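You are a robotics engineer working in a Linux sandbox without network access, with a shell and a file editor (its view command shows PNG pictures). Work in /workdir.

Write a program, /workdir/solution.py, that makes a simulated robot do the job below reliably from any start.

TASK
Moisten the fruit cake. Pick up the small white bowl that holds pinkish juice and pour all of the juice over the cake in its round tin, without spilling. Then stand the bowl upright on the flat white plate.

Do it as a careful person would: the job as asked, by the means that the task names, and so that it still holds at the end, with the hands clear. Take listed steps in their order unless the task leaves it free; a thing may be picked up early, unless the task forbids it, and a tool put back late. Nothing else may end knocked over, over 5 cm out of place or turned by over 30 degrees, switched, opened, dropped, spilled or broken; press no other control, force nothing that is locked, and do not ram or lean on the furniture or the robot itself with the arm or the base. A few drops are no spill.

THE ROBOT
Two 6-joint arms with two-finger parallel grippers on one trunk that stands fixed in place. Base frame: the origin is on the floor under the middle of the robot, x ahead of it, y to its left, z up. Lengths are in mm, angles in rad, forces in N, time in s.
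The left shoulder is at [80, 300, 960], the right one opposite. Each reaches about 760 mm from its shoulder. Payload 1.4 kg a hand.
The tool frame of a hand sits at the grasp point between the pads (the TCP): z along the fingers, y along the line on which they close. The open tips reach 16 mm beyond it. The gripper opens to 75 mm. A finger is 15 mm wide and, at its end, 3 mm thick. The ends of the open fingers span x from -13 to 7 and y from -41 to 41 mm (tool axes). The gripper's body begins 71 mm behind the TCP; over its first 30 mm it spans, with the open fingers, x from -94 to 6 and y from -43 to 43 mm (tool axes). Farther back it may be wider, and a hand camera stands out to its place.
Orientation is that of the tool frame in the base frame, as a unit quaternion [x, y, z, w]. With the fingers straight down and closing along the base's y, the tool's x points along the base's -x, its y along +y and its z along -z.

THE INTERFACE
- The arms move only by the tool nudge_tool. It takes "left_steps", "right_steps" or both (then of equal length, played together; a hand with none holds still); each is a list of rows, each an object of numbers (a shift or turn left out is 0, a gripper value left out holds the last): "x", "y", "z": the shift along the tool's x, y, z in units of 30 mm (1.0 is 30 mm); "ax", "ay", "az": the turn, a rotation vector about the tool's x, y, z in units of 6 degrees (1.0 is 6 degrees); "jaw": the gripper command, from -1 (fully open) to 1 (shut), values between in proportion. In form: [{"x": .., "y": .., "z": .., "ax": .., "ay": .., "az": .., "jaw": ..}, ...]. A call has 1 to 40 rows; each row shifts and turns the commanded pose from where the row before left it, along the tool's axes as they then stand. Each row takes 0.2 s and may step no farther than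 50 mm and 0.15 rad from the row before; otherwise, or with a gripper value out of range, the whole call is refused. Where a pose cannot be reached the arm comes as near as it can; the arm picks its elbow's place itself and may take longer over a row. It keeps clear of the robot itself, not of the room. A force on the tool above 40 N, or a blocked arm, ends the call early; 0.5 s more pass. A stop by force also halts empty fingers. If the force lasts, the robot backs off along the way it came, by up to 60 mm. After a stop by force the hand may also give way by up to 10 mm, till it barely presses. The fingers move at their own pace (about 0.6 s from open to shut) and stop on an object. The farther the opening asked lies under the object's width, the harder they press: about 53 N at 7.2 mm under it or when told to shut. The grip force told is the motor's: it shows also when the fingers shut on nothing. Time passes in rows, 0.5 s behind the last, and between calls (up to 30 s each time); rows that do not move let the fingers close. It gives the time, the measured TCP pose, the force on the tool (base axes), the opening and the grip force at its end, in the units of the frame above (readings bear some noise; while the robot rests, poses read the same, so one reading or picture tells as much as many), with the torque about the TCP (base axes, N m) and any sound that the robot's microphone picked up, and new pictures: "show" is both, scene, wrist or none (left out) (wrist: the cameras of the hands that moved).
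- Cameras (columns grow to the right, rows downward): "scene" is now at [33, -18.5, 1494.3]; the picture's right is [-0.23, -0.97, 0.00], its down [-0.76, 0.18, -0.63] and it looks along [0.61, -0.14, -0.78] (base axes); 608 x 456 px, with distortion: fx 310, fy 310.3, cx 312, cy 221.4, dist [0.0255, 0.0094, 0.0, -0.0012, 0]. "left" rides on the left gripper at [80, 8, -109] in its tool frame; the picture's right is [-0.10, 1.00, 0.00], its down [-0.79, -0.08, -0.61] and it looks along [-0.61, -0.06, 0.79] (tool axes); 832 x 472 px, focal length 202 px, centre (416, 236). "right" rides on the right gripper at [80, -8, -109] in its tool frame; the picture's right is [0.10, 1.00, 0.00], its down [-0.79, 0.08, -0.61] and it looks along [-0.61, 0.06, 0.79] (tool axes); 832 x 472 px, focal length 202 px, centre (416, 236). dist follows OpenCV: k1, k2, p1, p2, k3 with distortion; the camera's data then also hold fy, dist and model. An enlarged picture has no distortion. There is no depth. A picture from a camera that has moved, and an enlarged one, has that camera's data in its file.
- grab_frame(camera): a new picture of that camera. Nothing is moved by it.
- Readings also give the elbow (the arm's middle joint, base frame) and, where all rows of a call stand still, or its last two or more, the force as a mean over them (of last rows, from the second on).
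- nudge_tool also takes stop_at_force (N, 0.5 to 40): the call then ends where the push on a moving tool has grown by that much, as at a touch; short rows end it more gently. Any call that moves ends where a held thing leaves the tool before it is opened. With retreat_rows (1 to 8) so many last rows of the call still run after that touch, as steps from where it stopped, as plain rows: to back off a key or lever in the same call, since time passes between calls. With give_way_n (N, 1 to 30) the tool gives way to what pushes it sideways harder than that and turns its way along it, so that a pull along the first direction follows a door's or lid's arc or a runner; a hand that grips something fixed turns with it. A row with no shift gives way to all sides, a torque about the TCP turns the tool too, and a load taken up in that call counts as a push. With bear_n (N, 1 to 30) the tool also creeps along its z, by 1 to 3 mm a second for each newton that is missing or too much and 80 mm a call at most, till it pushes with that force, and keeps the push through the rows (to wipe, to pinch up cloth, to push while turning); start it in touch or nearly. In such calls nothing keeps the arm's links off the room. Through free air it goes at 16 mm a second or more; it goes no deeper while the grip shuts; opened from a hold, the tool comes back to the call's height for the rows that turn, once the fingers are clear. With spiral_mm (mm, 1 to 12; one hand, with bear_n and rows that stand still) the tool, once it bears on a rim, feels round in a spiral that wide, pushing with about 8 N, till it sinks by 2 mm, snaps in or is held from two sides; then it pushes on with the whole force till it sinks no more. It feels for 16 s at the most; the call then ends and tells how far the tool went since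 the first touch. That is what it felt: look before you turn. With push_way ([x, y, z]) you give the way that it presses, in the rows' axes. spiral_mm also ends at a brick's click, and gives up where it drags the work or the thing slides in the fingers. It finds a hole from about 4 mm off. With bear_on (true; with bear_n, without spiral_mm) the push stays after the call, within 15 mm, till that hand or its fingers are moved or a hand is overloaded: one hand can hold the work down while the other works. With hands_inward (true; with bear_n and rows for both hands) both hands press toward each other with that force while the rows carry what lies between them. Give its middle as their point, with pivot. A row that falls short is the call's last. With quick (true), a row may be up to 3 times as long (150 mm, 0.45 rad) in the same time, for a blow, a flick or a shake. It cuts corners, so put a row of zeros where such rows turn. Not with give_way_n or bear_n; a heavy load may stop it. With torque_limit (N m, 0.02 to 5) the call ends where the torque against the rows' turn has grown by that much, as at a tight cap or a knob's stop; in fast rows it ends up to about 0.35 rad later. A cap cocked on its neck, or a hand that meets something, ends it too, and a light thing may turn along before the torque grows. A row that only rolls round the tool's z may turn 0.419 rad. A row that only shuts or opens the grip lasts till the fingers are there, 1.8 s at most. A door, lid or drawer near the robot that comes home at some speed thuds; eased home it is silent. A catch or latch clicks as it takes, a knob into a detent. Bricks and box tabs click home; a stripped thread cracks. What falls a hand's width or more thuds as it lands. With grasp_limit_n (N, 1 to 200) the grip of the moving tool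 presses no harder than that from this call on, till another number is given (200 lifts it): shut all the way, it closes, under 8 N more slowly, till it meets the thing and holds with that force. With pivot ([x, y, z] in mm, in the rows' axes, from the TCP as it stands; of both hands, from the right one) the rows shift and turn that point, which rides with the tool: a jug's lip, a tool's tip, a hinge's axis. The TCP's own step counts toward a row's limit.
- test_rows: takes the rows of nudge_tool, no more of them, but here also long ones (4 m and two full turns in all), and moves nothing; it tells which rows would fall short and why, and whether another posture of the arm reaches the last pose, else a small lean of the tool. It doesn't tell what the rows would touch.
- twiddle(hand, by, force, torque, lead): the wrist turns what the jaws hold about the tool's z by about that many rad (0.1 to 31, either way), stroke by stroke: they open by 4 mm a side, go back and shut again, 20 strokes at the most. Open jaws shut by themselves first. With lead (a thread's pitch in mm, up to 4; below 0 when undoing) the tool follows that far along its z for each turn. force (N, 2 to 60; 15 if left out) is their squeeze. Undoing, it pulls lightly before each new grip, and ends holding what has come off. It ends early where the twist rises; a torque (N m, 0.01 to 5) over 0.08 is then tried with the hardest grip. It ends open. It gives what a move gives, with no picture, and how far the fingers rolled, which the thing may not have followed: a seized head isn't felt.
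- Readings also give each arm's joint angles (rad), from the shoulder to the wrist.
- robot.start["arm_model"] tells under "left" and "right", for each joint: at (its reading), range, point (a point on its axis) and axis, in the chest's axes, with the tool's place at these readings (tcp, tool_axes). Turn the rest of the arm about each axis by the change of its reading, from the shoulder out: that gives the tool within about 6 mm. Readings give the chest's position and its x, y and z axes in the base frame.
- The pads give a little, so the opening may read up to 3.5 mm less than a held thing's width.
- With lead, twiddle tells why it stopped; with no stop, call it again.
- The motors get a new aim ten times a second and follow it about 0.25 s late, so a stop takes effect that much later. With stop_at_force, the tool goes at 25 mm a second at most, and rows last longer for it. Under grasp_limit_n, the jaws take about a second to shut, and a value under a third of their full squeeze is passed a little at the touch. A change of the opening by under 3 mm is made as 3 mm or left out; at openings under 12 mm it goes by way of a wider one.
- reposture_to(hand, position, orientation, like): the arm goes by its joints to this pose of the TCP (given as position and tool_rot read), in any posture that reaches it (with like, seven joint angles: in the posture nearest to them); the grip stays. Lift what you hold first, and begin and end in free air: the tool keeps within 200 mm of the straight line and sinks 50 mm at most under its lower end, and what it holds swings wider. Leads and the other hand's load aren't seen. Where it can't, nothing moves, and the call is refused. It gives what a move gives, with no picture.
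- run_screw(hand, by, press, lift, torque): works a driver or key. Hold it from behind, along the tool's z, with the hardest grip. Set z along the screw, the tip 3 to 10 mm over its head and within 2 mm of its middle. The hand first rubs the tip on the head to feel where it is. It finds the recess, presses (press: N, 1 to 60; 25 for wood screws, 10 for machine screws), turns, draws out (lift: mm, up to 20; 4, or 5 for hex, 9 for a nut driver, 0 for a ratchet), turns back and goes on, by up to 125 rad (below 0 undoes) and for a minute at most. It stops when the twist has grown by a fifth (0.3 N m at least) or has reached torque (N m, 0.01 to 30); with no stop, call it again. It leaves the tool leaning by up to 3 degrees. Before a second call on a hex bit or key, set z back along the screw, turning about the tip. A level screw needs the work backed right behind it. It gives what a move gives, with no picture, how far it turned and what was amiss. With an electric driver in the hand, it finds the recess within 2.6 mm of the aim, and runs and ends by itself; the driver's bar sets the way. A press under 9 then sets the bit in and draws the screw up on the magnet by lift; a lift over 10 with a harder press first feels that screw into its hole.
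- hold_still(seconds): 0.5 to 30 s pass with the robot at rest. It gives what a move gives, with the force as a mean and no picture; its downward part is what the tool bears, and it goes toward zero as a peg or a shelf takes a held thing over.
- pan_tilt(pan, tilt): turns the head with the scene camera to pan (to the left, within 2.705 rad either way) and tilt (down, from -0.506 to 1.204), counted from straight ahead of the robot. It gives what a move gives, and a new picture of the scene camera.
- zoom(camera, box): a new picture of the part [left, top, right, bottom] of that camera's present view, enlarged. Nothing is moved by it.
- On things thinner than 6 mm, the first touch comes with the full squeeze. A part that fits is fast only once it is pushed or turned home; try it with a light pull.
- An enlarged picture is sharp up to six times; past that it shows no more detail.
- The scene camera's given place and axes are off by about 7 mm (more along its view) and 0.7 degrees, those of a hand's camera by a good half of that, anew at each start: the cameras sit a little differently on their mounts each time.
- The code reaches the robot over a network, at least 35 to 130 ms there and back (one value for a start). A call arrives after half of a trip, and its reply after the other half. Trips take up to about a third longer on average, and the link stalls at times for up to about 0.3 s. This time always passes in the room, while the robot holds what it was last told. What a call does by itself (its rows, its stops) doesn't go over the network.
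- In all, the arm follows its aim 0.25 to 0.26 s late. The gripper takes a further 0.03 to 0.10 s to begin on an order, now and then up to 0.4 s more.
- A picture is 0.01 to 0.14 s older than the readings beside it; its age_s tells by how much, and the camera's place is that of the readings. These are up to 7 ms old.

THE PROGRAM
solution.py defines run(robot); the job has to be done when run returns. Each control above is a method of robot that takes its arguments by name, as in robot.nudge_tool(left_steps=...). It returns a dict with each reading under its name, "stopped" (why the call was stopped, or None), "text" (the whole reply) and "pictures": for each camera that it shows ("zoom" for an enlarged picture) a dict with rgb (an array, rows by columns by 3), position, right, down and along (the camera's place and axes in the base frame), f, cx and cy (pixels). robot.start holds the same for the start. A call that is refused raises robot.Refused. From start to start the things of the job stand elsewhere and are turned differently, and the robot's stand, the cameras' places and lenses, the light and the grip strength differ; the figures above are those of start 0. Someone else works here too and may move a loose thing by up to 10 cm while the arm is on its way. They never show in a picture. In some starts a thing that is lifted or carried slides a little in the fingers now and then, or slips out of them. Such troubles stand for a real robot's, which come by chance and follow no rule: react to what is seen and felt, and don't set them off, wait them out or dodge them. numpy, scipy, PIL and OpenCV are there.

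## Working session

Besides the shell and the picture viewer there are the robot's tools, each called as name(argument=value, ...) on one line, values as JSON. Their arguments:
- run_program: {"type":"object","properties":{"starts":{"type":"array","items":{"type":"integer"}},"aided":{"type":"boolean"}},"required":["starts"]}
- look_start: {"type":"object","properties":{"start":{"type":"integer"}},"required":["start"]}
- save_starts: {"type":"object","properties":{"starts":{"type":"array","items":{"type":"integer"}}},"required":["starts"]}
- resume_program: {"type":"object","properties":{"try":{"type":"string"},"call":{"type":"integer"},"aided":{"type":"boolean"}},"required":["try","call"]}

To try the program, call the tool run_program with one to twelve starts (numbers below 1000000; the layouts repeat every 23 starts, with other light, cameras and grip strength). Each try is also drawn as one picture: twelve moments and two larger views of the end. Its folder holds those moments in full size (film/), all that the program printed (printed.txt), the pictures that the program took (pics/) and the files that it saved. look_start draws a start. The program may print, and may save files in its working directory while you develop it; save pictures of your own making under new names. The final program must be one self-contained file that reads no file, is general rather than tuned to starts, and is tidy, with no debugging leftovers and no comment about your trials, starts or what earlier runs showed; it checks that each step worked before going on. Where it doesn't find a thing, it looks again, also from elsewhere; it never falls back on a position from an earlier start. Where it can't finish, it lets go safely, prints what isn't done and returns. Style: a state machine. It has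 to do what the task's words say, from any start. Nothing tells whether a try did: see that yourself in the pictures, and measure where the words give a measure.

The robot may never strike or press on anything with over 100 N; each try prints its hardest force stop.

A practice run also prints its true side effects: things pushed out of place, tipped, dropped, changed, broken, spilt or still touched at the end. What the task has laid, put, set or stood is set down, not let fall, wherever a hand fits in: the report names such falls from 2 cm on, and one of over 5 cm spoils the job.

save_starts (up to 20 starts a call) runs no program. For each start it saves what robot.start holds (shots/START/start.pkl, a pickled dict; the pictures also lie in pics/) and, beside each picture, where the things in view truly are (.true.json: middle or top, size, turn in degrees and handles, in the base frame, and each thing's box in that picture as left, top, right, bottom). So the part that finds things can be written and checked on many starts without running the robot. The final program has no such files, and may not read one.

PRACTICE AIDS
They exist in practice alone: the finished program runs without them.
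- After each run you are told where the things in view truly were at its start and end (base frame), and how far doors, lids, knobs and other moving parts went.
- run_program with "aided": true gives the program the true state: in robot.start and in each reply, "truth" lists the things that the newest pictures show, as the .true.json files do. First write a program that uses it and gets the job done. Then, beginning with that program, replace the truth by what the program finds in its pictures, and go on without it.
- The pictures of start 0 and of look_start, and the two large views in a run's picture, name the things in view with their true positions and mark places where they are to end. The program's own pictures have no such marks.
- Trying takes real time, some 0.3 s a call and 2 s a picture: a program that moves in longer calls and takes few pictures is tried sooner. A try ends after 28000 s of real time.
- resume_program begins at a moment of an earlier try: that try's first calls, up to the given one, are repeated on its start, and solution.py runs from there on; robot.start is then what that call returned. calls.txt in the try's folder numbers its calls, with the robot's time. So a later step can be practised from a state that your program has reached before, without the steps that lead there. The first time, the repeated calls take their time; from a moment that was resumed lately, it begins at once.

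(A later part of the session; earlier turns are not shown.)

```bash
cd /workdir; ls; ls src; wc -l src/*; cat build.sh; cat src/a_head.py src/b_geom.py
```

```text
build.sh
old
pics
runs
shots
solution.py
src
src_v1
start0
tmp
a_head.py
b_geom.py
c_see.py
d_arm.py
e_plan.py
f_job.py
   42 src/a_head.py
  112 src/b_geom.py
  335 src/c_see.py
  167 src/d_arm.py
  312 src/e_plan.py
  353 src/f_job.py
 1321 total
#!/bin/sh
# build.sh [dev]
cd /workdir
cat src/[a-f]_*.py > solution.py
if [ "$1" = dev ]; then cat tmp/dev.py >> solution.py; fi
if [ -n "$2" ]; then cat "$2" >> solution.py; fi
python3 -c "import ast;ast.parse(open('solution.py').read())" && wc -l solution.py
"""Pour the juice of the small bowl over the fruit cake, then stand the bowl on the plate.

The bowl is wider than the jaws, so it is pinched by its wall. A planner picks the hand, the
grip and the turn of the bowl from the arms' kinematics. Where no single grip serves from the
bowl over the cake to the plate, the bowl is stood on a bare spot of the counter and taken anew.
The head's camera finds the things; the hand's camera finds each again before it is acted on.
Lengths are in mm, angles in rad, poses are 4 x 4 matrices in the base frame.
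"""
from collections import Counter
from contextlib import closing
from dataclasses import dataclass, replace
from itertools import product

import cv2
import numpy as np
from numpy.linalg import inv, norm
from scipy.optimize import least_squares
from scipy.spatial import cKDTree
from scipy.spatial.transform import Rotation

rad = np.radians
UP = np.array([0.0, 0.0, 1.0])
LEVEL = np.array([1.0, 1.0, 0.0])

# The things. A bowl's frame sits in the middle of its rim, with the grip on its +x side.
COUNTER = 900.0
BOWL_RADIUS, BOWL_HEIGHT, BOWL_WALL, BOWL_FLARE = 52.0, 47.5, 3.2, rad(24)
BOWL_OUTLINE = ((53.0, 1.2), (53.4, -1.0), (51.4, -7.0), (49.0, -14.0), (46.0, -21.0),
                (42.0, -28.0), (37.0, -34.0), (31.0, -39.5), (22.0, -47.5))
TIN_RADIUS, TIN_TOP = 121.0, COUNTER + 75.0
CAKE_RADIUS, CAKE_TOP = 111.0, COUNTER + 48.0
PLATE_RADIUS, PLATE_TOP = 99.5, COUNTER + 20.0
WELL_RADIUS, WELL_TOP = 58.0, COUNTER + 6.0

# The arms. Joint angles are counted alike for both arms, as for the right one.
SHOULDER = np.array([60.0, 300.0, 960.0])
SHOULDER_OFFSET, UPPER_ARM, FOREARM, FOREARM_BEND, WRIST = 20.0, 264.0, 252.24, 0.2402, 74.0
WRIST_TO_TCP = np.array([44.0, 0.0, 166.3])
JOINT_LOW = np.array([-2.5, -1.535, 0.035, -1.535, -1.535, -2.059])
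JOINT_HIGH = np.array([2.5, 2.059, 3.054, 1.535, 1.535, 2.059])
FULL_OPENING = 75.0
FINGER_TIP = np.array([6.0, 0.0, 9.5])


# ---------------------------------------------------------------- poses and kinematics

def unit(vector):
    return vector / norm(vector, axis=-1, keepdims=True)


def apart(one, other):
    """The distance of points as seen from above."""
    return norm((one - other)[..., :2], axis=-1)


def turn(axis, angle):
    """Rotation matrices about an axis, for an angle or an array of angles."""
    vectors = np.asarray(angle, float)[..., None] * np.asarray(axis, float)
    matrices = Rotation.from_rotvec(vectors.reshape(-1, 3)).as_matrix()
    return matrices.reshape(vectors.shape[:-1] + (3, 3))


def rotation_vector(poses):
    return Rotation.from_matrix(poses[..., :3, :3]).as_rotvec()


def pose(position, rotation=np.eye(3)):
    position, rotation = np.asarray(position, float), np.asarray(rotation, float)
    result = np.zeros(np.broadcast_shapes(position.shape[:-1], rotation.shape[:-2]) + (4, 4))
    result[..., :3, :3], result[..., :3, 3], result[..., 3, 3] = rotation, position, 1.0
    return result


def shifted(poses, shift):
    return pose(poses[..., :3, 3] + shift, poses[..., :3, :3])


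def carried(poses, points):
    """Points (n, 3) that ride on the poses, in the poses' parent frame."""
    return points @ np.swapaxes(poses[..., :3, :3], -1, -2) + poses[..., None, :3, 3]


def righting(normal):
    """The smallest rotation that turns a direction upright."""
    axis = np.cross(normal, UP)
    size = norm(axis)
    return turn(axis / size, np.arctan2(size, normal[2])) if size > 1e-9 else np.eye(3)


def tilt_of(normal):
    return np.arccos(np.clip(normal[2], -1.0, 1.0))


def circle(radius, count):
    angles = np.arange(count) * 2 * np.pi / count
    return radius * np.c_[np.cos(angles), np.sin(angles), np.zeros(count)]


def disc(radius, step):
    """A level grid of points within a radius of the origin."""
    ticks = np.arange(-(radius // step), radius // step + 1) * step
    points = np.stack(np.meshgrid(ticks, ticks, [0.0]), -1).reshape(-1, 3)
    return points[norm(points, axis=1) <= radius]


def interpolate(marks, known_marks, rows):
    return np.stack([np.interp(marks, known_marks, column) for column in rows.T], -1)


def joints_for(origin, tools):
    """Joint angles of the arm at `origin` for tool poses, and how much farther it could reach."""
    wrist = tools[..., :3, 3] - tools[..., :3, :3] @ WRIST_TO_TCP - origin
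    swing = np.arctan2(wrist[..., 1], wrist[..., 0])
    cos, sin = np.cos(swing), np.sin(swing)

    def in_arm_plane(v):
        return cos * v[..., 0] + sin * v[..., 1], cos * v[..., 1] - sin * v[..., 0], v[..., 2]

    zx, zy, zz = in_arm_plane(tools[..., :3, 2])
    yx, yy, yz = in_arm_plane(tools[..., :3, 1])
    aside, pitch = np.arcsin(np.clip(zy, -1, 1)), np.arctan2(-zz, zx)
    ahead = np.hypot(wrist[..., 0], wrist[..., 1]) - SHOULDER_OFFSET - WRIST * np.cos(pitch)
    above = wrist[..., 2] + WRIST * np.sin(pitch)
    span = np.hypot(ahead, above)
    bend = np.arccos(np.clip((span**2 - UPPER_ARM**2 - FOREARM**2) / (2 * UPPER_ARM * FOREARM),
                             -1, 1))
    shoulder = np.arctan2(ahead, above) - np.arctan2(FOREARM * np.sin(bend),
                                                     UPPER_ARM + FOREARM * np.cos(bend))
    elbow = bend + FOREARM_BEND
    flex = pitch - shoulder - elbow + np.pi / 2
    roll = np.arctan2(yx * np.sin(pitch) + yz * np.cos(pitch),
                      (yz * np.sin(pitch) - yx * np.cos(pitch)) * zy + yy * np.cos(aside))
    return np.stack([swing, shoulder, elbow, flex, aside, roll], -1), UPPER_ARM + FOREARM - span


def arm_points(origin, joints):
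    """The places of the elbow and of the first wrist joint."""
    swing, shoulder, elbow = np.moveaxis(joints[..., :3], -1, 0)
    ahead = np.stack([np.cos(swing), np.sin(swing), np.zeros_like(swing)], -1)

    def link(length, angle):
        return length * (np.sin(angle)[..., None] * ahead + np.cos(angle)[..., None] * UP)

    middle = origin + SHOULDER_OFFSET * ahead + link(UPPER_ARM, shoulder)
    return middle, middle + link(FOREARM, shoulder + elbow - FOREARM_BEND)


def tool_for(origin, joints):
    """Tool poses for joint angles."""
    swing, shoulder, elbow, flex, aside, roll = np.moveaxis(joints, -1, 0)
    wrist = turn(UP, swing) @ turn([0, 1, 0], shoulder + elbow + flex - np.pi / 2)
    rotation = wrist @ turn(UP, aside) @ turn([1, 0, 0], roll) @ turn([0, 1, 0], np.pi / 2)
    return pose(arm_points(origin, joints)[1] + WRIST * wrist[..., 0] + rotation @ WRIST_TO_TCP,
                rotation)
```

```bash
cd /workdir; cat src/c_see.py
```

```text
# ---------------------------------------------------------------- seeing

MOST_TILT = rad(61)
BOWL_POINTS = np.concatenate([circle(radius, 48) + z * UP for radius, z in BOWL_OUTLINE])


@dataclass
class Rim:
    """A bright, rounded rim. The edge that shows best lies `bead` outside of its middle line."""
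    radius: float
    bead: float


BOWL_RIM, PLATE_RIM = Rim(BOWL_RADIUS, 1.6), Rim(PLATE_RADIUS - 1.6, 1.6)
TIN_RIM = Rim(TIN_RADIUS - 3.5, -2.3)


@dataclass
class Ring:
    """A rim as it is seen, with the share of it that edges bear out."""
    middle: np.ndarray
    normal: np.ndarray
    support: float


class View:
    """A white-balanced picture with its camera, whose told pose is moved by `correction`."""

    def __init__(self, picture, camera, correction):
        rgb = np.asarray(picture["rgb"], np.float32)
        darkest, brightest = rgb.min(-1), rgb.max(-1)
        neutral = (darkest > 0.68 * brightest) & (darkest > 30) & (brightest < 250)
        cast = np.ones(3, np.float32)
        if neutral.mean() > 0.05:
            cast = np.median(rgb[neutral] / rgb[neutral].mean(-1, keepdims=True), axis=0)
        self.camera, self.correction = camera, correction
        self.rgb = rgb / cast
        self.level = np.log(self.rgb.min(-1) + 25.0)
        self.clear = np.pad(np.ones_like(darkest[3:-3, 3:-3]), 3)
        self.size = np.array(rgb.shape[1::-1], float)
        self.position = carried(correction, np.array([picture["position"]], float))[0]
        self.axes = np.array([correction[:3, :3] @ picture[k] for k in ("right", "down", "along")])
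        self.focal = np.array([picture["f"], picture.get("fy", picture["f"])], float)
        self.centre = np.array([picture["cx"], picture["cy"]], float)
        self.distortion = np.asarray(picture.get("dist", np.zeros(5)), float)

    def project(self, points):
        local = (points - self.position) @ self.axes.T
        x, y = np.moveaxis(local[..., :2] / np.maximum(local[..., 2:], 1.0), -1, 0)
        k1, k2, p1, p2, k3 = self.distortion
        rr = np.minimum(x * x + y * y, 4.0)
        swell = 1 + rr * (k1 + rr * (k2 + rr * k3))
        bent = np.stack([x * swell + 2 * p1 * x * y + p2 * (rr + 2 * x * x),
                         y * swell + 2 * p2 * x * y + p1 * (rr + 2 * y * y)], -1)
        return bent * self.focal + self.centre

    def scale(self, points):
        """Pixels per mm at points."""
        return self.focal[0] / np.maximum((points - self.position) @ self.axes[2], 20.0)

    def ignore(self, points):
        """Leave out the part of the picture that a convex thing with these points covers."""
        hull = cv2.convexHull(np.int32(self.project(points)))
        cv2.fillConvexPoly(self.clear, hull, 0.0)
        cv2.polylines(self.clear, [hull], True, 0.0, 11)

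    def keep_ridges(self, width):
        """Keep of the level only bright lines, up to so many pixels wide."""
        kernel = cv2.getStructuringElement(cv2.MORPH_ELLIPSE, (int(width) | 1,) * 2)
        level = self.smooth(1.0)
        white = np.minimum(np.exp(level) / (whiteness(self) + 25.0), 1.0)
        self.level = np.float32(3.0 * white**2 * cv2.morphologyEx(level, cv2.MORPH_TOPHAT, kernel))

    def shows(self, pixels):
        return sample(self.clear, pixels) > 0.99

    def colours(self, points):
        return sample(self.rgb, self.project(points))

    def smooth(self, blur):
        return cv2.GaussianBlur(self.level, (0, 0), blur)

    def slopes(self, blur):
        """The gradient of the picture's level, smoothed over so many pixels."""
        slopes = np.dstack(np.gradient(self.smooth(blur))[::-1])
        return slopes * self.clear[..., None] * np.float32(blur)

    def box(self, point, radius):
        """A box of the picture's shape that holds a ball round the point."""
        half = np.minimum(radius * self.scale(point) * self.size / self.size[1], self.size / 2)
        middle = np.clip(self.project(point), half, self.size - half)
        return [int(round(v)) for v in np.r_[middle - half, middle + half]]

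    def at_height(self, points, height):
        """The points on the same lines of sight that lie at that height."""
        rays = points - self.position
        return self.position + rays * (height - self.position[2]) / rays[..., 2:]


def sample(image, pixels):
    """The image's values at pixels of any shape; 0 outside."""
    count = pixels[..., 0].size
    where = np.zeros((-(-count // 1024) * 1024, 2), np.float32)
    where[:count] = np.clip(pixels.reshape(-1, 2), -1e4, 1e4)
    values = cv2.remap(image, where.reshape(-1, 1024, 2), None, cv2.INTER_LINEAR)
    values = values.reshape((-1,) + image.shape[2:])[:count]
    return values.reshape(pixels.shape[:-1] + image.shape[2:])


def outward(loop):
    """Outward unit normals of closed, convex loops of pixels."""
    along = np.roll(loop, -1, -2) - np.roll(loop, 1, -2)
    normals = along[..., ::-1] * [1, -1] / (norm(along, axis=-1, keepdims=True) + 1e-9)
    side = np.sign(((loop - loop.mean(-2, keepdims=True)) * normals).sum((-1, -2)))
    return normals * side[..., None, None]


def edge_match(slopes, loops):
    """From -1 to 1: how plainly the picture darkens outward at each pixel of the loops."""
    slope = sample(slopes, loops)
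    size = norm(slope, axis=-1)
    agreement = -(slope * outward(loops)).sum(-1) / (size + 1e-6)
    return agreement**3 * size / (size + 0.03)


def ring_scores(view, middles, rim, blur, normal=UP):
    """How well a rim matches the picture at each of these middles."""
    loops = view.project(middles[:, None] + circle(rim.radius + rim.bead, 44) @ righting(normal))
    return np.sign(rim.bead) * edge_match(view.slopes(blur), loops).mean(-1)


def peaks(points, scores, distance, count):
    """The best-scoring points that lie at least so far apart."""
    scores, found = np.array(scores), []
    while len(found) < count and scores.max() > -np.inf:
        found.append(points[np.argmax(scores)])
        scores[norm(points - found[-1], axis=1) < distance] = -np.inf
    return found


def fit_edges(view, outline, start, spread, reaches, either_way=False):
    """Fit parameters so that `outline(parameters)`, pixels and normals, lies on edges.

    The picture darkens along the normals, unless `either_way`. `spread` tells how far each
    parameter is expected from its start, `reaches` how far to look in each round. Gives the
    parameters and the share of the visible outline that edges bear out.
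    """
    values = start = np.array(start, float)
    for reach in reaches:
        pixels, normals = outline(values)
        shown = view.shows(pixels)
        steps = np.arange(-reach, reach + 0.25, 0.5)
        slope = sample(view.slopes(max(0.9, reach / 6.0)),
                       pixels[:, None] + steps[:, None] * normals[:, None])
        fall = -(slope * normals[:, None]).sum(-1)
        fall = np.abs(fall) if either_way else np.maximum(fall, 0)
        fall = fall**3 / ((slope**2).sum(-1) + 1e-9)
        best = np.argmax(fall * (1 - 0.7 * (steps / reach) ** 2), 1)
        strength = fall[np.arange(len(best)), best] * shown
        weight = np.sqrt(strength / (strength + 0.03))
        found = pixels + steps[best, None] * normals

        def misfit(trial):
            across = ((outline(trial)[0] - found) * normals).sum(-1) / max(0.6, reach / 5.0)
            return np.r_[weight * np.sign(across) * np.sqrt(np.log1p(across**2)),
                         (trial - start) / spread]

        values = least_squares(misfit, values, x_scale=spread, max_nfev=25).x
    off = np.abs(((outline(values)[0] - found) * normals).sum(-1))
    return values, np.mean((off < 1.3) & (strength > 0.012)) / max(shown.mean(), 0.45)


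def fit_ring(view, middle, rim, spread, reach, normal=UP):
    """Fit a rim near a first guess; `spread` is the guess's error in place and tilt."""
    loop = circle(rim.radius, 120) @ righting(normal)

    def tilted(values):
        return turn([values[3], values[4], 0.0], 1.0)

    def outline(values):
        points = values[:3] + loop @ tilted(values).T
        pixels = view.project(points)
        normals = outward(pixels)
        return (pixels + normals * rim.bead * view.scale(points)[:, None],
                normals * np.sign(rim.bead))

    reaches = [reach, reach, 0.6 * reach + 1, 0.3 * reach + 2, 3.0, 2.5]
    values, support = fit_edges(view, outline, np.r_[middle, 0, 0], np.repeat(spread, [3, 2]),
                                reaches)
    return Ring(values[:3], tilted(values) @ normal, support)


def seek_ring(view, middle, rim, search, rise, tilt, normal=UP):
    """Find a rim up to `search` beside and `rise` above or below where it is expected."""
    step = max(search / 20.0, 3.0)
    lifts = np.arange(-(rise // step), rise // step + 1) * step
    middles = (middle + disc(search, step)[:, None] + lifts[:, None] * UP).reshape(-1, 3)
    blur = float(np.clip(0.6 * step * view.scale(middle), 1.5, 4.0))
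    scores = ring_scores(view, middles, rim, blur, normal)
    rings = [fit_ring(view, guess, rim, (15.0, tilt), 4.0 * blur, normal)
             for guess in peaks(middles, scores, 3 * step, 4)]
    return max(rings, key=lambda ring: ring.support)


def seek_tilted_rings(view, middle, rim, search, heights):
    """The best fits, of unlike tilt, for a rim that may lie any way near a line of sight."""
    normals = turn(disc(MOST_TILT, rad(12)), 1.0) @ UP
    middles = np.concatenate([view.at_height(middle + disc(search, 6.0), z) for z in heights])
    blur = 3.5 * view.scale(middle)
    scores = np.array([ring_scores(view, middles, rim, blur, normal) for normal in normals])
    guesses = peaks(np.c_[middles[scores.argmax(1)], 100.0 * normals], scores.max(1), 30.0, 6)
    rings = [fit_ring(view, guess[:3], rim, (15.0, 0.15), 4.0 * blur, guess[3:] / 100.0)
             for guess in guesses]
    return [ring for ring in rings if ring.support > 0.7]


def still_there(view, middle, normal, rim, least):
    """Whether at least this share of a rim's visible part is borne out where it was."""
    ring = fit_ring(view, middle, rim, (5.0, 0.015), max(4.0, 5.0 * view.scale(middle)), normal)
    return ring.support > least and apart(view.at_height(ring.middle, middle[2]), middle) < 18.0


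def juicy(colours, least):
    """Whether colours have the orange-pink hue of the juice and the cake, rather than red."""
    red, green, blue = np.moveaxis(colours, -1, 0)
    return (red - green > least * (red + 15.0)) & (green - blue > 0.09 * (red - blue))


def grey(colours):
    return colours.min(-1) > 0.8 * colours.max(-1)


def whiteness(view):
    """How bright white things come out in this picture."""
    return np.percentile(view.rgb[::4, ::4].min(-1), 96)


def work_area(height, step):
    """A grid over the part of the counter that the hands can reach."""
    ahead, left = np.meshgrid(np.arange(260.0, 880.0, step), np.arange(-560.0, 560.0, step))
    return np.c_[ahead.ravel(), left.ravel(), np.full(ahead.size, height)]


def find_tin(view, middles, rise, tilt):
    """The tin, near one of these middles: a bright rim round the colour of the cake."""
    blur = 2.5 * view.scale(middles.mean(0))
    cake = juicy(cv2.GaussianBlur(view.rgb, (0, 0), blur), 0.14).astype(np.float32)
    pixels = view.project(middles[:, None] + disc(CAKE_RADIUS, 12.0) - (TIN_TOP - CAKE_TOP) * UP)
    votes = ((1.3 * sample(cake, pixels) - 0.3) * view.shows(pixels)).mean(1)
    if votes.max() < 0.15:
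        return None
    ring = seek_ring(view, middles[np.argmax(votes)], TIN_RIM, 60.0, rise, tilt)
    return ring if ring.support > 0.5 else None


def find_plate(view):
    """The plate: a round, evenly white disc of its size."""
    middles = work_area(PLATE_TOP, 6.0)
    scores = ring_scores(view, middles, PLATE_RIM, 1.6)
    best = (0.0, None)
    for guess in peaks(middles, scores, 60.0, 5):
        ring = fit_ring(view, guess, PLATE_RIM, (8.0, 0.02), 4.0)
        within = view.colours(ring.middle + np.r_[circle(72.0, 36), circle(88.0, 36)])
        around = np.percentile(view.colours(ring.middle + circle(115.0, 36)).min(-1), 40)
        white = np.mean(grey(within) & (within.min(-1) > max(1.5 * around, 0.6 * whiteness(view))))
        if ring.support > 0.7 and white > 0.5 and ring.support + white > best[0]:
            best = (ring.support + white, view.at_height(ring.middle, PLATE_TOP))
    return best[1]


def white_wall(view, ring):
    """The share of a bowl's far inner wall that is as white as china."""
    wall = np.r_[circle(47.0, 36) - 7 * UP, circle(44.0, 36) - 15 * UP] @ righting(ring.normal)
    ahead = wall @ unit(ring.middle - view.position)
    colours = view.colours(ring.middle + wall[ahead > np.percentile(ahead, 45)])
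    return np.mean(grey(colours) & (colours.min(-1) > 0.5 * whiteness(view)))


def bowl_guesses(view, count):
    """Likely places of the bowl's rim: bright rings of its size, white within."""
    middles = work_area(COUNTER + BOWL_HEIGHT, 6.0)
    scores = ring_scores(view, middles, BOWL_RIM, 1.5)
    rings = [fit_ring(view, guess, BOWL_RIM, (4.0, 0.01), 3.0)
             for guess in peaks(middles, scores, 40.0, 8)]
    rings.sort(key=lambda ring: -ring.support - white_wall(view, ring))
    return [ring.middle for ring in rings[:count]]


def standing_rim(view, ring, tin, plate):
    """The middle of an upright bowl's rim, at the height that goes with what it stands on."""
    for middle, radius, top in ((tin, CAKE_RADIUS, CAKE_TOP), (plate, PLATE_RADIUS, WELL_TOP)):
        rim = view.at_height(ring.middle, top + BOWL_HEIGHT)
        if middle is not None and apart(rim, middle) < radius:
            return rim
    return view.at_height(ring.middle, COUNTER + BOWL_HEIGHT)


def juice_share(view, ring):
    """The share of the bowl's opening through which juice shows."""
    return np.mean(juicy(view.colours(ring.middle + disc(46.0, 1.5) @ righting(ring.normal)), 0.1))


def find_clutter(view, bowl, tin, plate):
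    """Points of the counter that other things cover: they are coloured, unlike the stone."""
    points = work_area(COUNTER + 5.0, 6.0)
    colours = sample(cv2.GaussianBlur(view.rgb, (0, 0), 1.0), view.project(points))
    covered = np.ptp(colours, axis=-1) > 0.25 * colours.max(-1) + 8.0
    for middle, radius in ((bowl, BOWL_RADIUS), (tin, TIN_RADIUS), (plate, PLATE_RADIUS)):
        covered &= apart(points, view.at_height(middle, COUNTER + 5.0)) > 1.15 * radius
    return points[covered]


def mount_error(view, tool, opening):
    """How the hand's camera sits off its told place (tool axes), from its dark fingertips."""
    tips = FINGER_TIP + np.array([[0, -opening / 2, 0], [0, opening / 2, 0]])
    reach = int(13.0 * view.scale(tool[:3, 3]))
    seen = []
    for column, row in np.round(view.project(carried(tool, tips))).astype(int):
        patch = view.smooth(1.0)[row - reach:row + 2 * reach, column - reach:column + reach]
        dark, bright = np.percentile(patch, 4), np.percentile(patch, 70)
        labels = cv2.connectedComponents(np.uint8(patch < (dark + 1.5 * bright) / 2.5))[1]
        rows, columns = np.nonzero(labels == np.bincount(labels[-1], minlength=2)[1:].argmax() + 1)
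        if bright - dark < 0.4 or len(rows) == 0 or rows.min() == 0:
            return None
        seen.append((column - reach + columns[rows <= rows.min() + 2].mean(),
                     row - reach + rows.min()))

    def misfit(error):
        return np.r_[(view.project(carried(tool, tips - error)) - seen).ravel()
                     / (0.6 * view.scale(tool[:3, 3])), error / 3.0]

    fit = least_squares(misfit, np.zeros(3))
    return fit.x if fit.cost < 15.0 else None
```

```bash
cd /workdir; cat src/d_arm.py src/e_plan.py
```

```text
# ---------------------------------------------------------------- moving

BRISK, CAREFUL, GENTLE, CREEP = 200.0, 85.0, 50.0, 25.0  # mm/s
MM_PER_RAD = 300.0
ROW_TIME, MOST_ROWS, RAMP_ROWS = 0.2, 40, 3
SAFE_HEIGHT = TIN_TOP + 85.0
LEAST_ELBOW = rad(29)  # a straighter arm is hard to steer
MOST_BIAS, MOST_LAG = 0.09, 40.0
# The readings miss the elbow's sag. Each errs a little by itself, and they err much together
# in the one way that tilts a hanging hand and leaves its fingertips in place.
JOINT_SAG = rad([0.0, 0.0, 1.5, 0.0, 0.0, 0.0])
JOINT_DOUBT = rad([0.8, 0.5, 0.5, 0.5, 1.3, 2.2])
JOINT_FOLD = rad([0.0, 1.9, -2.15, 3.15, 0.0, 0.0])
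JOINT_WEIGHTS = inv(np.linalg.cholesky(np.diag(JOINT_DOUBT**2) + np.outer(JOINT_FOLD, JOINT_FOLD)))
PARKED = np.array([0.9, -0.55, 2.0, 0.42, 0.0, 0.0])
OVERLOOKING = np.array([-0.35, -0.25, 1.35, 1.45, 0.0, 0.0])


class Trouble(Exception):
    """A step did not work."""


def within_limits(angles):
    """Joint angles that can be told. An arm that is too straight draws in along its length."""
    lack = np.maximum(LEAST_ELBOW - angles[:, 2:3], 0.0)
    return np.clip(angles + lack * [0, -0.49, 1, -0.51, 0, 0], JOINT_LOW + 0.02, JOINT_HIGH - 0.02)


class Arm:
    """An arm. Its soft joints are read off their true angles, and they trail their command."""

    def __init__(self, robot, name, side):
        self.robot, self.name, self.side = robot, name, side
        self.origin = SHOULDER * [1, side, 1]
        self.offsets = JOINT_SAG  # the true joint angles less the read ones
        self.mount = np.zeros(3)  # how the camera sits off its told place, in the tool's axes
        self.bias = np.zeros(6)  # what the joints have to be told beyond the wanted angles
        self.note(robot.start)
        self.command = self.reading

    def note(self, reply):
        self.reading = pose(reply[f"{self.name}_position"],
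                            Rotation.from_quat(reply[f"{self.name}_tool_rot"]).as_matrix())
        self.angles = joints_for(self.origin, self.reading)[0]
        self.opening = reply[f"{self.name}_gripper_width"]

    @property
    def tool(self):
        return tool_for(self.origin, self.angles + self.offsets)

    def joints(self, tools):
        """The joint readings at which the tool truly has these poses, and the reach left."""
        angles, spare = joints_for(self.origin, tools)
        least_bend = max(LEAST_ELBOW + self.offsets[2] - FOREARM_BEND, 0.0)
        return angles - self.offsets, spare - (UPPER_ARM + FOREARM) * (1 - np.cos(least_bend / 2))

    def toward_shoulder(self, point):
        return unit((self.origin - point) * LEVEL)

    def send(self, commands, opening=None, **options):
        """One call of nudge_tool through these commanded poses."""
        steps = inv(np.concatenate([self.command[None], commands[:-1]])) @ commands
        rows = [dict(zip(("x", "y", "z", "ax", "ay", "az"), row)) for row in
                np.c_[steps[:, :3, 3] / 30.0, rotation_vector(steps) / rad(6)].tolist()]
        if opening is not None:
            rows[0]["jaw"] = max(1.0 - 2.0 * opening / FULL_OPENING, -1.0)
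        reply = self.robot.nudge_tool(**{f"{self.name}_steps": rows}, **options)
        self.note(reply)
        self.command = commands[-1]
        if reply["stopped"] or "out of reach" in reply["text"]:
            lagging = ("blocked" in str(reply["stopped"])
                       and norm((self.reading - self.command)[:3, 3]) < MOST_LAG)
            if not lagging:
                self.command = tool_for(self.origin, self.angles + self.bias)
            self.restate(reply[f"{self.name}_joint angles"])
            if not lagging:
                raise Trouble(reply["stopped"] or f"the {self.name} hand fell short")
        return reply

    def restate(self, posture):
        """Rows are steps from the robot's command, which a stop changes: set it anew."""
        try:
            self.note(self.robot.reposture_to(
                hand=self.name, position=self.command[:3, 3].tolist(), like=list(posture),
                orientation=Rotation.from_matrix(self.command[:3, :3]).as_quat().tolist()))
        except self.robot.Refused:
            self.command, self.bias = self.reading, np.zeros(6)

    def follow(self, tools, speed, opening=None):
        """Pass through tool poses by the joints, easing in and out."""
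        wanted = self.joints(tools.reshape(-1, 4, 4))[0]
        angles = np.vstack([joints_for(self.origin, self.command)[0],
                            within_limits(wanted + self.bias)])
        angles = interpolate(np.linspace(0, len(wanted), 25 * len(wanted) + 1),
                             np.arange(len(angles)), angles)
        poses = tool_for(self.origin, angles)
        steps = inv(poses[:-1]) @ poses[1:]
        turns = np.maximum(norm(rotation_vector(steps), axis=1),
                           abs(np.diff(angles, axis=0)).max(1))
        way = np.r_[0, np.cumsum(np.maximum(norm(steps[:, :3, 3], axis=1), MM_PER_RAD * turns))]
        rows = int(way[-1] / (speed * ROW_TIME)) + 1
        calls = -(-rows // (MOST_ROWS - RAMP_ROWS))
        middles = np.arange(-(-rows // calls) + min(rows, RAMP_ROWS)) + 0.5
        pace = np.minimum(np.minimum(middles, middles[::-1]), RAMP_ROWS)
        for call in range(calls):
            marks = (call + np.cumsum(pace) / pace.sum()) * way[-1] / calls
            self.send(tool_for(self.origin, interpolate(marks, way, angles)), opening)

    def settle(self, tool, tolerance):
        """Make up for sag and friction at this pose. Gives how far off the tool remains."""
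        wanted = within_limits(self.joints(tool[None])[0])[0]
        for _ in range(4):
            off = inv(tool_for(self.origin, wanted + self.offsets)) @ self.tool
            if norm(off[:3, 3]) < tolerance and norm(rotation_vector(off)) < tolerance / 150.0:
                break
            self.bias = np.clip(self.bias + 0.8 * (wanted - self.angles), -MOST_BIAS, MOST_BIAS)
            self.follow(tool, CREEP)
        return norm((tool - self.tool)[:3, 3])

    def go(self, tools, speed, tolerance, opening=None):
        self.follow(tools, speed, opening)
        return self.settle(tools.reshape(-1, 4, 4)[-1], tolerance)

    def set_jaws(self, opening, **options):
        self.send(np.array([self.command] * 6), opening, **options)

    def take_posture(self, angles, facing=None):
        """Rise clear of the things, then take these joint angles, swung toward a point if given."""
        angles = angles * [self.side, 1, 1, 1, 1, 1]
        if facing is not None:
            angles[0] = np.arctan2(facing[1] - self.origin[1], facing[0] - self.origin[0])
        posture = tool_for(self.origin, angles + self.offsets)
        if norm((posture - self.tool)[:3, 3]) < MOST_LAG:
            return
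        self.bias = np.zeros(6)
        if self.tool[2, 3] < SAFE_HEIGHT - 10.0:
            rise = np.linspace(0, SAFE_HEIGHT - self.tool[2, 3], 12)[1:, None]
            slope = UP + 0.5 * self.toward_shoulder(self.tool[:3, 3])
            self.follow(shifted(self.tool, rise * slope), CAREFUL)
        self.follow(posture, BRISK, FULL_OPENING)

    def look(self):
        picture = self.send(self.command[None], show="wrist")["pictures"][self.name]
        return View(picture, self.name, self.tool @ pose(self.mount) @ inv(self.reading))

    def gauge_camera(self):
        """Find how the camera sits on the hand, once."""
        if not self.mount.any():
            found = mount_error(self.look(), self.tool, self.opening)
            self.mount = self.mount if found is None else found

    def learn_from(self, ring, expected):
        """Fit the joints' offsets to a level rim of known height. Gives its middle, or None."""
        seen = inv(self.tool) @ pose(ring.middle, righting(ring.normal).T)

        def misfit(offsets):
            rim = tool_for(self.origin, self.angles + offsets) @ seen
            return np.r_[JOINT_WEIGHTS @ (offsets - JOINT_SAG), rim[:2, 2] / 0.005,
                         (rim[:3, 3] - expected) / [16.0, 16.0, 1.0]]

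        fit = least_squares(misfit, self.offsets, x_scale=JOINT_DOUBT)
        if fit.cost > 25.0:
            return None
        self.offsets = fit.x
        return np.r_[(self.tool @ seen)[:2, 3], expected[2]]


# ---------------------------------------------------------------- planning

GRIP_OPENING = 44.0
GRIP_LEANS = rad([30, 40, 46, 50, 54, 57, 60, 63, 66])
GRIP_SKEWS = rad([0, 14, 28, 40])
DOWN_WALL = np.array([-np.sin(BOWL_FLARE), 0.0, -np.cos(BOWL_FLARE)])
POUR_TILT = rad(100)
CARRY_HEIGHT = TIN_TOP + BOWL_HEIGHT + 34.0
YAWS = rad(np.arange(0.0, 360.0, 5.0))
BARRED = 100.0
RELAY_COST = 4.0
BOWL_BALLS = np.c_[BOWL_POINTS[::4], np.zeros(len(BOWL_POINTS[::4]))]


@dataclass
class Layout:
    """Where the things are: the middles of their rims, the bowl's axis, points of other things."""
    bowl: np.ndarray
    axis: np.ndarray
    tin: np.ndarray
    plate: np.ndarray
    clutter: np.ndarray

    @property
    def bowl_on_counter(self):
        return tilt_of(self.axis) < rad(1) and abs(self.bowl[2] - COUNTER - BOWL_HEIGHT) < 1.0

    def bowls(self, yaws):
        """The bowl's pose, with the grip on the side that each yaw names."""
        return pose(self.bowl, righting(self.axis).T @ turn(UP, yaws))

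    def solids(self):
        """Tin, cake, plate and counter as upright tubes (middle, inner and outer radius, top)."""
        return [(self.tin, CAKE_RADIUS, TIN_RADIUS, TIN_TOP),
                (self.tin, -np.inf, TIN_RADIUS, CAKE_TOP),
                (self.plate, PLATE_RADIUS - 15.0, PLATE_RADIUS, PLATE_TOP),
                (self.plate, -np.inf, PLATE_RADIUS, PLATE_TOP - 6.0),
                (self.plate, -np.inf, np.inf, COUNTER)]

    def moved(self, shift):
        return Layout(self.bowl + shift, self.axis, self.tin + shift, self.plate + shift,
                      self.clutter + shift)


@dataclass
class Plan:
    """How the bowl is taken, and whether it is emptied in that grip."""
    arm: Arm
    finger: int
    lean: float
    skew: float
    yaw: float
    cost: float
    pours: bool = False

    @property
    def grip(self):
        return wall_grip(self.lean, self.finger)

    @property
    def opening(self):
        return GRIP_OPENING + 25.0 * self.skew

    def slid(self, share):
        """The grip once the bowl has slid this share of the way out of it, drooping as it goes."""
        return pose(self.grip[:3, 3] - share * (tip_depth(self.lean) - 2.0) * DOWN_WALL,
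                    turn([0, 1, 0], share * rad(6)) @ self.grip[:3, :3])

    def tool(self, layout, heights=0.0):
        """The tool at the bowl's wall, or at heights above it on its way there."""
        grips = drawn_back(skewed(self.grip, self.skew), heights, 0.45 * np.asarray(heights))
        return layout.bowls(self.yaw) @ grips

    def overlook(self, layout):
        """A tool pose from which the hand's camera sees the bowl's whole rim from above."""
        tool = replace(self, lean=rad(38)).tool(layout, 105.0)
        return reachable_near(self.arm, drawn_back(tool, 0.0, 15.0), layout, self.opening)


def tip_depth(lean):
    """How far down the wall the fingers go. The flattest grips go less far, for the camera's sake."""
    return np.interp(lean, rad([60, 66]), [24.0, 11.5])


def wall_grip(lean, inner_finger):
    """The tool in the bowl's frame: pads flat on the wall, leaning along it, camera below."""
    y = inner_finger * np.array([-np.cos(BOWL_FLARE), 0.0, np.sin(BOWL_FLARE)])
    z = np.cos(lean) * DOWN_WALL - np.sin(lean) * np.cross(y, DOWN_WALL)
    depth = tip_depth(lean) - FINGER_TIP[2] * np.cos(lean) - FINGER_TIP[0] * np.sin(lean)
    return pose(np.array([BOWL_RADIUS, 0.0, 0.0]) + depth * DOWN_WALL, np.c_[np.cross(y, z), y, z])


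def skewed(grip, skew):
    """The grip turned toward the bowl's middle. It reaches farther; shutting draws the bowl in."""
    return pose(grip[:3, 3], turn(UP, skew * np.sign(grip[1, 2])) @ grip[:3, :3])


def hand_balls(arm, opening):
    """Balls (x, y, z, radius) in the tool's frame that stand for the hand, its camera first."""
    half = opening / 2
    balls = [(87, 9 * arm.side, -118, 16), (45, 5 * arm.side, -120, 8), (-44, 0, -115, 36),
             (-44, 0, -166, 42)]
    for y in (-1, 1):
        balls += [(0, y * (half + 2), 4, 2), (0, y * (half + 5), -25, 6),
                  (-2, y * (half + 12), -62, 10), (-86, y * (half + 12), -62, 10),
                  (-8, y * 38, -84, 15), (-80, y * 38, -84, 15)]
    return np.array(balls, float)


def gap(poses, balls, solids):
    """For each pose, the least distance of the balls that ride on it from the solids."""
    points = carried(poses, balls[:, :3])
    least = np.inf
    for middle, inner, outer, top in solids:
        out = apart(points, middle)
        beside, above = np.maximum(out - outer, inner - out), points[..., 2] - top
        least = np.minimum(least, np.hypot(np.maximum(beside, 0), np.maximum(above, 0))
                           + np.minimum(np.maximum(beside, above), 0))
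    return (least - balls[:, 3]).min(-1)


def clutter_distance(points, layout):
    """How far points lie, seen from above, from the nearest other thing."""
    if not len(layout.clutter):
        return np.full(points.shape[:-1], np.inf)
    return cKDTree(layout.clutter[:, :2]).query(points[..., :2])[0]


def shortfall(value, least, ample):
    """A cost that is 0 from `ample` on, 1 at `least` and over BARRED below that."""
    return np.maximum((ample - value) / (ample - least), 0) ** 2 + BARRED * (value < least)


def hand_cost(arm, tools, layout, opening=BOWL_WALL, least=5.0):
    """What speaks against tool poses: little reach or joint travel left, little room."""
    joints, spare = arm.joints(tools)
    margin = np.minimum(joints - JOINT_LOW, JOINT_HIGH - joints) - [0, 0, 0, 0, 0.25, 0]
    balls, solids = hand_balls(arm, opening), layout.solids()
    return (3 * shortfall(spare, -1.0, 26.0) + shortfall(margin.min(-1), 0.08, 0.35)
            + 2 * shortfall(gap(tools, balls, solids[:-1]), least, least + 15.0)
            + 2 * shortfall(gap(tools, balls, solids[-1:]), least, least + 20.0))


def resting_costs(arm, tools, layout):
    """The cost of taking or leaving the bowl with each of these tool poses."""
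    camera = carried(tools, hand_balls(arm, 0.0)[:1, :3])[:, 0]
    grazes = (clutter_distance(camera, layout) < 35.0) & (camera[:, 2] < COUNTER + 42.0)
    askew = arm.joints(tools)[0][:, 4]
    return hand_cost(arm, tools, layout, GRIP_OPENING) + 4.0 * grazes + 0.5 * askew**2


def pour_bowls(point, lip, yaw, swing, tilts):
    """Bowl poses that tip over the rim at the angle `lip`, which stays low above `point`."""
    lip, yaw, swing, tilts = np.broadcast_arrays(lip, yaw, swing, tilts)
    rotation = (turn(UP, yaw + swing * tilts / POUR_TILT + lip) @ turn([0, 1, 0], tilts)
                @ turn(UP, -lip))
    spout = BOWL_RADIUS * np.stack([np.cos(lip), np.sin(lip), np.zeros_like(lip)], -1)
    radii, heights = np.array(BOWL_OUTLINE).T
    lowest = (heights * np.cos(tilts[..., None]) - radii * np.sin(tilts[..., None])).min(-1)
    position = point - (rotation @ spout[..., None])[..., 0]
    position[..., 2] = CARRY_HEIGHT - BOWL_HEIGHT - lowest
    return pose(position, rotation)


def best_pour(arm, grip, layout):
    """The cheapest way to empty the bowl over the cake: (cost, arguments of pour_bowls)."""
    lip, yaw, swing = (a.ravel() for a in np.meshgrid(
        rad([120, 150, 180, 210, 240]), YAWS[::3], rad([-60, -30, 0, 30, 60])))
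    tilts = np.linspace(0, POUR_TILT, 7)
    best = (np.inf, None)
    for offset in (0.0, 16.0, 32.0):
        if (offset / 25.0) ** 2 > best[0]:
            break
        point = layout.tin + offset * arm.toward_shoulder(layout.tin)
        tools = pour_bowls(point, lip[:, None], yaw[:, None], swing[:, None], tilts) @ grip
        costs = (hand_cost(arm, tools, layout, least=20.0).max(-1)
                 + 0.3 * swing**2 + 0.5 * (lip - np.pi) ** 2 + (offset / 25.0) ** 2
                 + 0.2 * (arm.joints(tools)[0][..., 4] ** 2).max(-1))
        k = np.argmin(costs)
        if costs[k] < best[0]:
            best = (costs[k], (point, lip[k], yaw[k], swing[k]))
    return best


def best_standing(arm, grip, rim, layout):
    """The cheapest way to stand the bowl with its rim there: (cost, pose of the bowl)."""
    bowls = pose(rim, turn(UP, YAWS))
    costs = resting_costs(arm, bowls @ grip, layout)
    return costs.min(), bowls[np.argmin(costs)]


def best_on_plate(arm, grip, layout):
    """The cheapest way to stand the bowl on the plate: (cost, pose of the bowl)."""
    rim = np.r_[layout.plate[:2], WELL_TOP + BOWL_HEIGHT]
    options = [(offset / 10.0,
                *best_standing(arm, grip, rim + offset * arm.toward_shoulder(rim), layout))
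               for offset in (0.0, 6.0, 12.0)]
    return min(((extra + cost, bowl) for extra, cost, bowl in options), key=lambda o: o[0])


def relay_spot(layout):
    """A bare spot of the counter, between the things, that both hands reach well."""
    shares = np.array([(a, b, 1 - a - b) for a in np.linspace(0, 1, 31)
                       for b in np.linspace(0, 1 - a, 31)])
    spots = shares @ np.array([layout.bowl, layout.tin, layout.plate])
    spots[:, 2] = COUNTER + BOWL_HEIGHT
    farthest = np.maximum(apart(spots, SHOULDER), apart(spots, SHOULDER * [1, -1, 1]))
    costs = (shortfall(apart(spots, layout.tin) - TIN_RADIUS - BOWL_RADIUS, 25.0, 90.0)
             + shortfall(apart(spots, layout.plate) - PLATE_RADIUS - BOWL_RADIUS, 15.0, 55.0)
             + shortfall(clutter_distance(spots, layout) - BOWL_RADIUS, 5.0, 40.0)
             + (np.maximum(farthest - 580.0, 0) / 70.0) ** 2)
    return spots[np.argmin(costs)]


def best_plan(arms, layout, poured, former=None):
    """Choose the hand and the grip, and whether that grip also pours. None if nothing serves."""
    spot = relay_spot(layout)
    picks = []
    for arm, finger, lean in product(arms, (1, -1), GRIP_LEANS):
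        grip = wall_grip(lean, finger)
        costs = np.array([resting_costs(arm, layout.bowls(YAWS) @ skewed(grip, skew), layout)
                          + 8.0 * skew for skew in GRIP_SKEWS])
        skew, yaw = np.unravel_index(np.argmin(costs), costs.shape)
        cost = costs.min() + (lean - rad(46)) ** 2 + 0.3 * (tip_depth(0.0) - tip_depth(lean))
        if former and finger != former.finger:
            cost += 1.0
        picks.append(Plan(arm, finger, lean, GRIP_SKEWS[skew], YAWS[yaw], cost))
    best = None
    for pick in sorted(picks, key=lambda plan: plan.cost):
        limit = best.cost if best else BARRED
        if pick.cost >= limit:
            break
        relay = RELAY_COST + best_standing(pick.arm, pick.grip, spot, layout)[0]
        finish = min(relay, best_on_plate(pick.arm, pick.grip, layout)[0])
        if not poured and pick.cost + finish < limit:
            finish += best_pour(pick.arm, pick.grip, layout)[0]
            pick.pours = finish < relay + 1.0
            finish = min(finish, relay + 1.0)
        pick.cost += finish
        best = pick if pick.cost < limit else best
    return best


def drawn_back(tool, up, back):
    """The tool raised and drawn back against the way that it points, once or step by step."""
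    return shifted(tool, np.multiply.outer(up, UP)
                   - np.multiply.outer(back, unit(tool[:3, 2] * LEVEL)))


def reachable_near(arm, tool, layout, opening):
    """The tool pose, shifted sideways as far as the arm asks for it."""
    shifts = disc(72.0, 12.0)
    tools = shifted(tool, shifts)
    return tools[np.argmin(hand_cost(arm, tools, layout, opening) + (shifts**2).sum(1) / 40.0**2)]


def climb(arm, grip, bowl, layout):
    """Bowl poses from `bowl` up to the carrying height, drawing in where the arm or tin asks."""
    sideways = disc(9.0, 3.0)
    path = [bowl]
    while path[-1][2, 3] < CARRY_HEIGHT - 0.5:
        bowls = shifted(path[-1], sideways + UP * min(10.0, CARRY_HEIGHT - path[-1][2, 3]))
        costs = (hand_cost(arm, bowls @ grip, layout) + 0.01 * (sideways**2).sum(1)
                 + shortfall(gap(bowls, BOWL_BALLS, layout.solids()[:1]), 4.0, 28.0))
        path.append(bowls[np.argmin(costs)])


def sweep(arm, first, last):
    """Poses from one to another, going round the shoulder."""
    ends = np.array([first, last])
    x, y, heights = (ends[:, :3, 3] - arm.origin).T
    angles = np.arctan2(y, x)
    local = turn(UP, -angles) @ ends[:, :3, :3]
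    share = np.linspace(0, 1, 25)
    angle, radius, height = interpolate(share, [0, 1], np.c_[angles, np.hypot(x, y), heights]).T
    return pose(arm.origin + np.c_[radius * np.cos(angle), radius * np.sin(angle), height],
                turn(UP, angle) @ turn(rotation_vector(local[1] @ local[0].T), share) @ local[0])


def hidden_share(arm, tools, eye, points):
    """For each tool pose, the share of its points that the arm hides from an eye."""
    elbow, wrist = arm_points(arm.origin, arm.joints(tools)[0])
    links = [elbow + share * (wrist - elbow) for share in np.linspace(0, 1, 7)]
    links.append(carried(tools, np.array([[-105.0, 0.0, -166.0]]))[:, 0])
    balls = hand_balls(arm, BOWL_WALL)
    middles = np.concatenate([np.stack(links, 1), carried(tools, balls[:, :3])], 1) - eye
    radii = np.r_[np.full(len(links), 62.0), balls[:, 3] + 14.0]
    off = norm(np.cross(middles[:, None], unit(points - eye)[:, :, None]), axis=-1)
    return (off < radii).any(-1).mean(-1)


def best_showing(arm, grip, bowl, layout, eye):
    """A pose near `bowl` in which the eye sees the bowl's bottom past the arm, or None."""
    options = []
    for shift, yaw in product(disc(90.0, 45.0), rad(np.arange(-75, 76, 15))):
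        position = bowl[:3, 3] + shift + 12.0 * UP
        sight = unit(eye - position)
        tipped = turn(unit(np.cross(UP, sight)), max(tilt_of(sight) - rad(30), 0.0))
        options.append((pose(position, tipped @ turn(UP, yaw) @ bowl[:3, :3]),
                        (shift @ shift) / 150.0**2 + 0.2 * yaw**2))
    bowls, costs = (np.array(column) for column in zip(*options))
    bottom = np.r_[circle(30.0, 8) - 35.0 * UP, circle(BOWL_RADIUS, 8)]
    costs = (costs + hand_cost(arm, bowls @ grip, layout, least=20.0)
             + 6 * hidden_share(arm, bowls @ grip, eye, carried(bowls, bottom)))
    for k in np.argsort(costs)[:10]:
        way = sweep(arm, bowl, bowls[k]) @ grip
        if costs[k] < 5.0 and hand_cost(arm, way, layout, least=15.0).max() < BARRED:
            return bowls[k]
    return None
```

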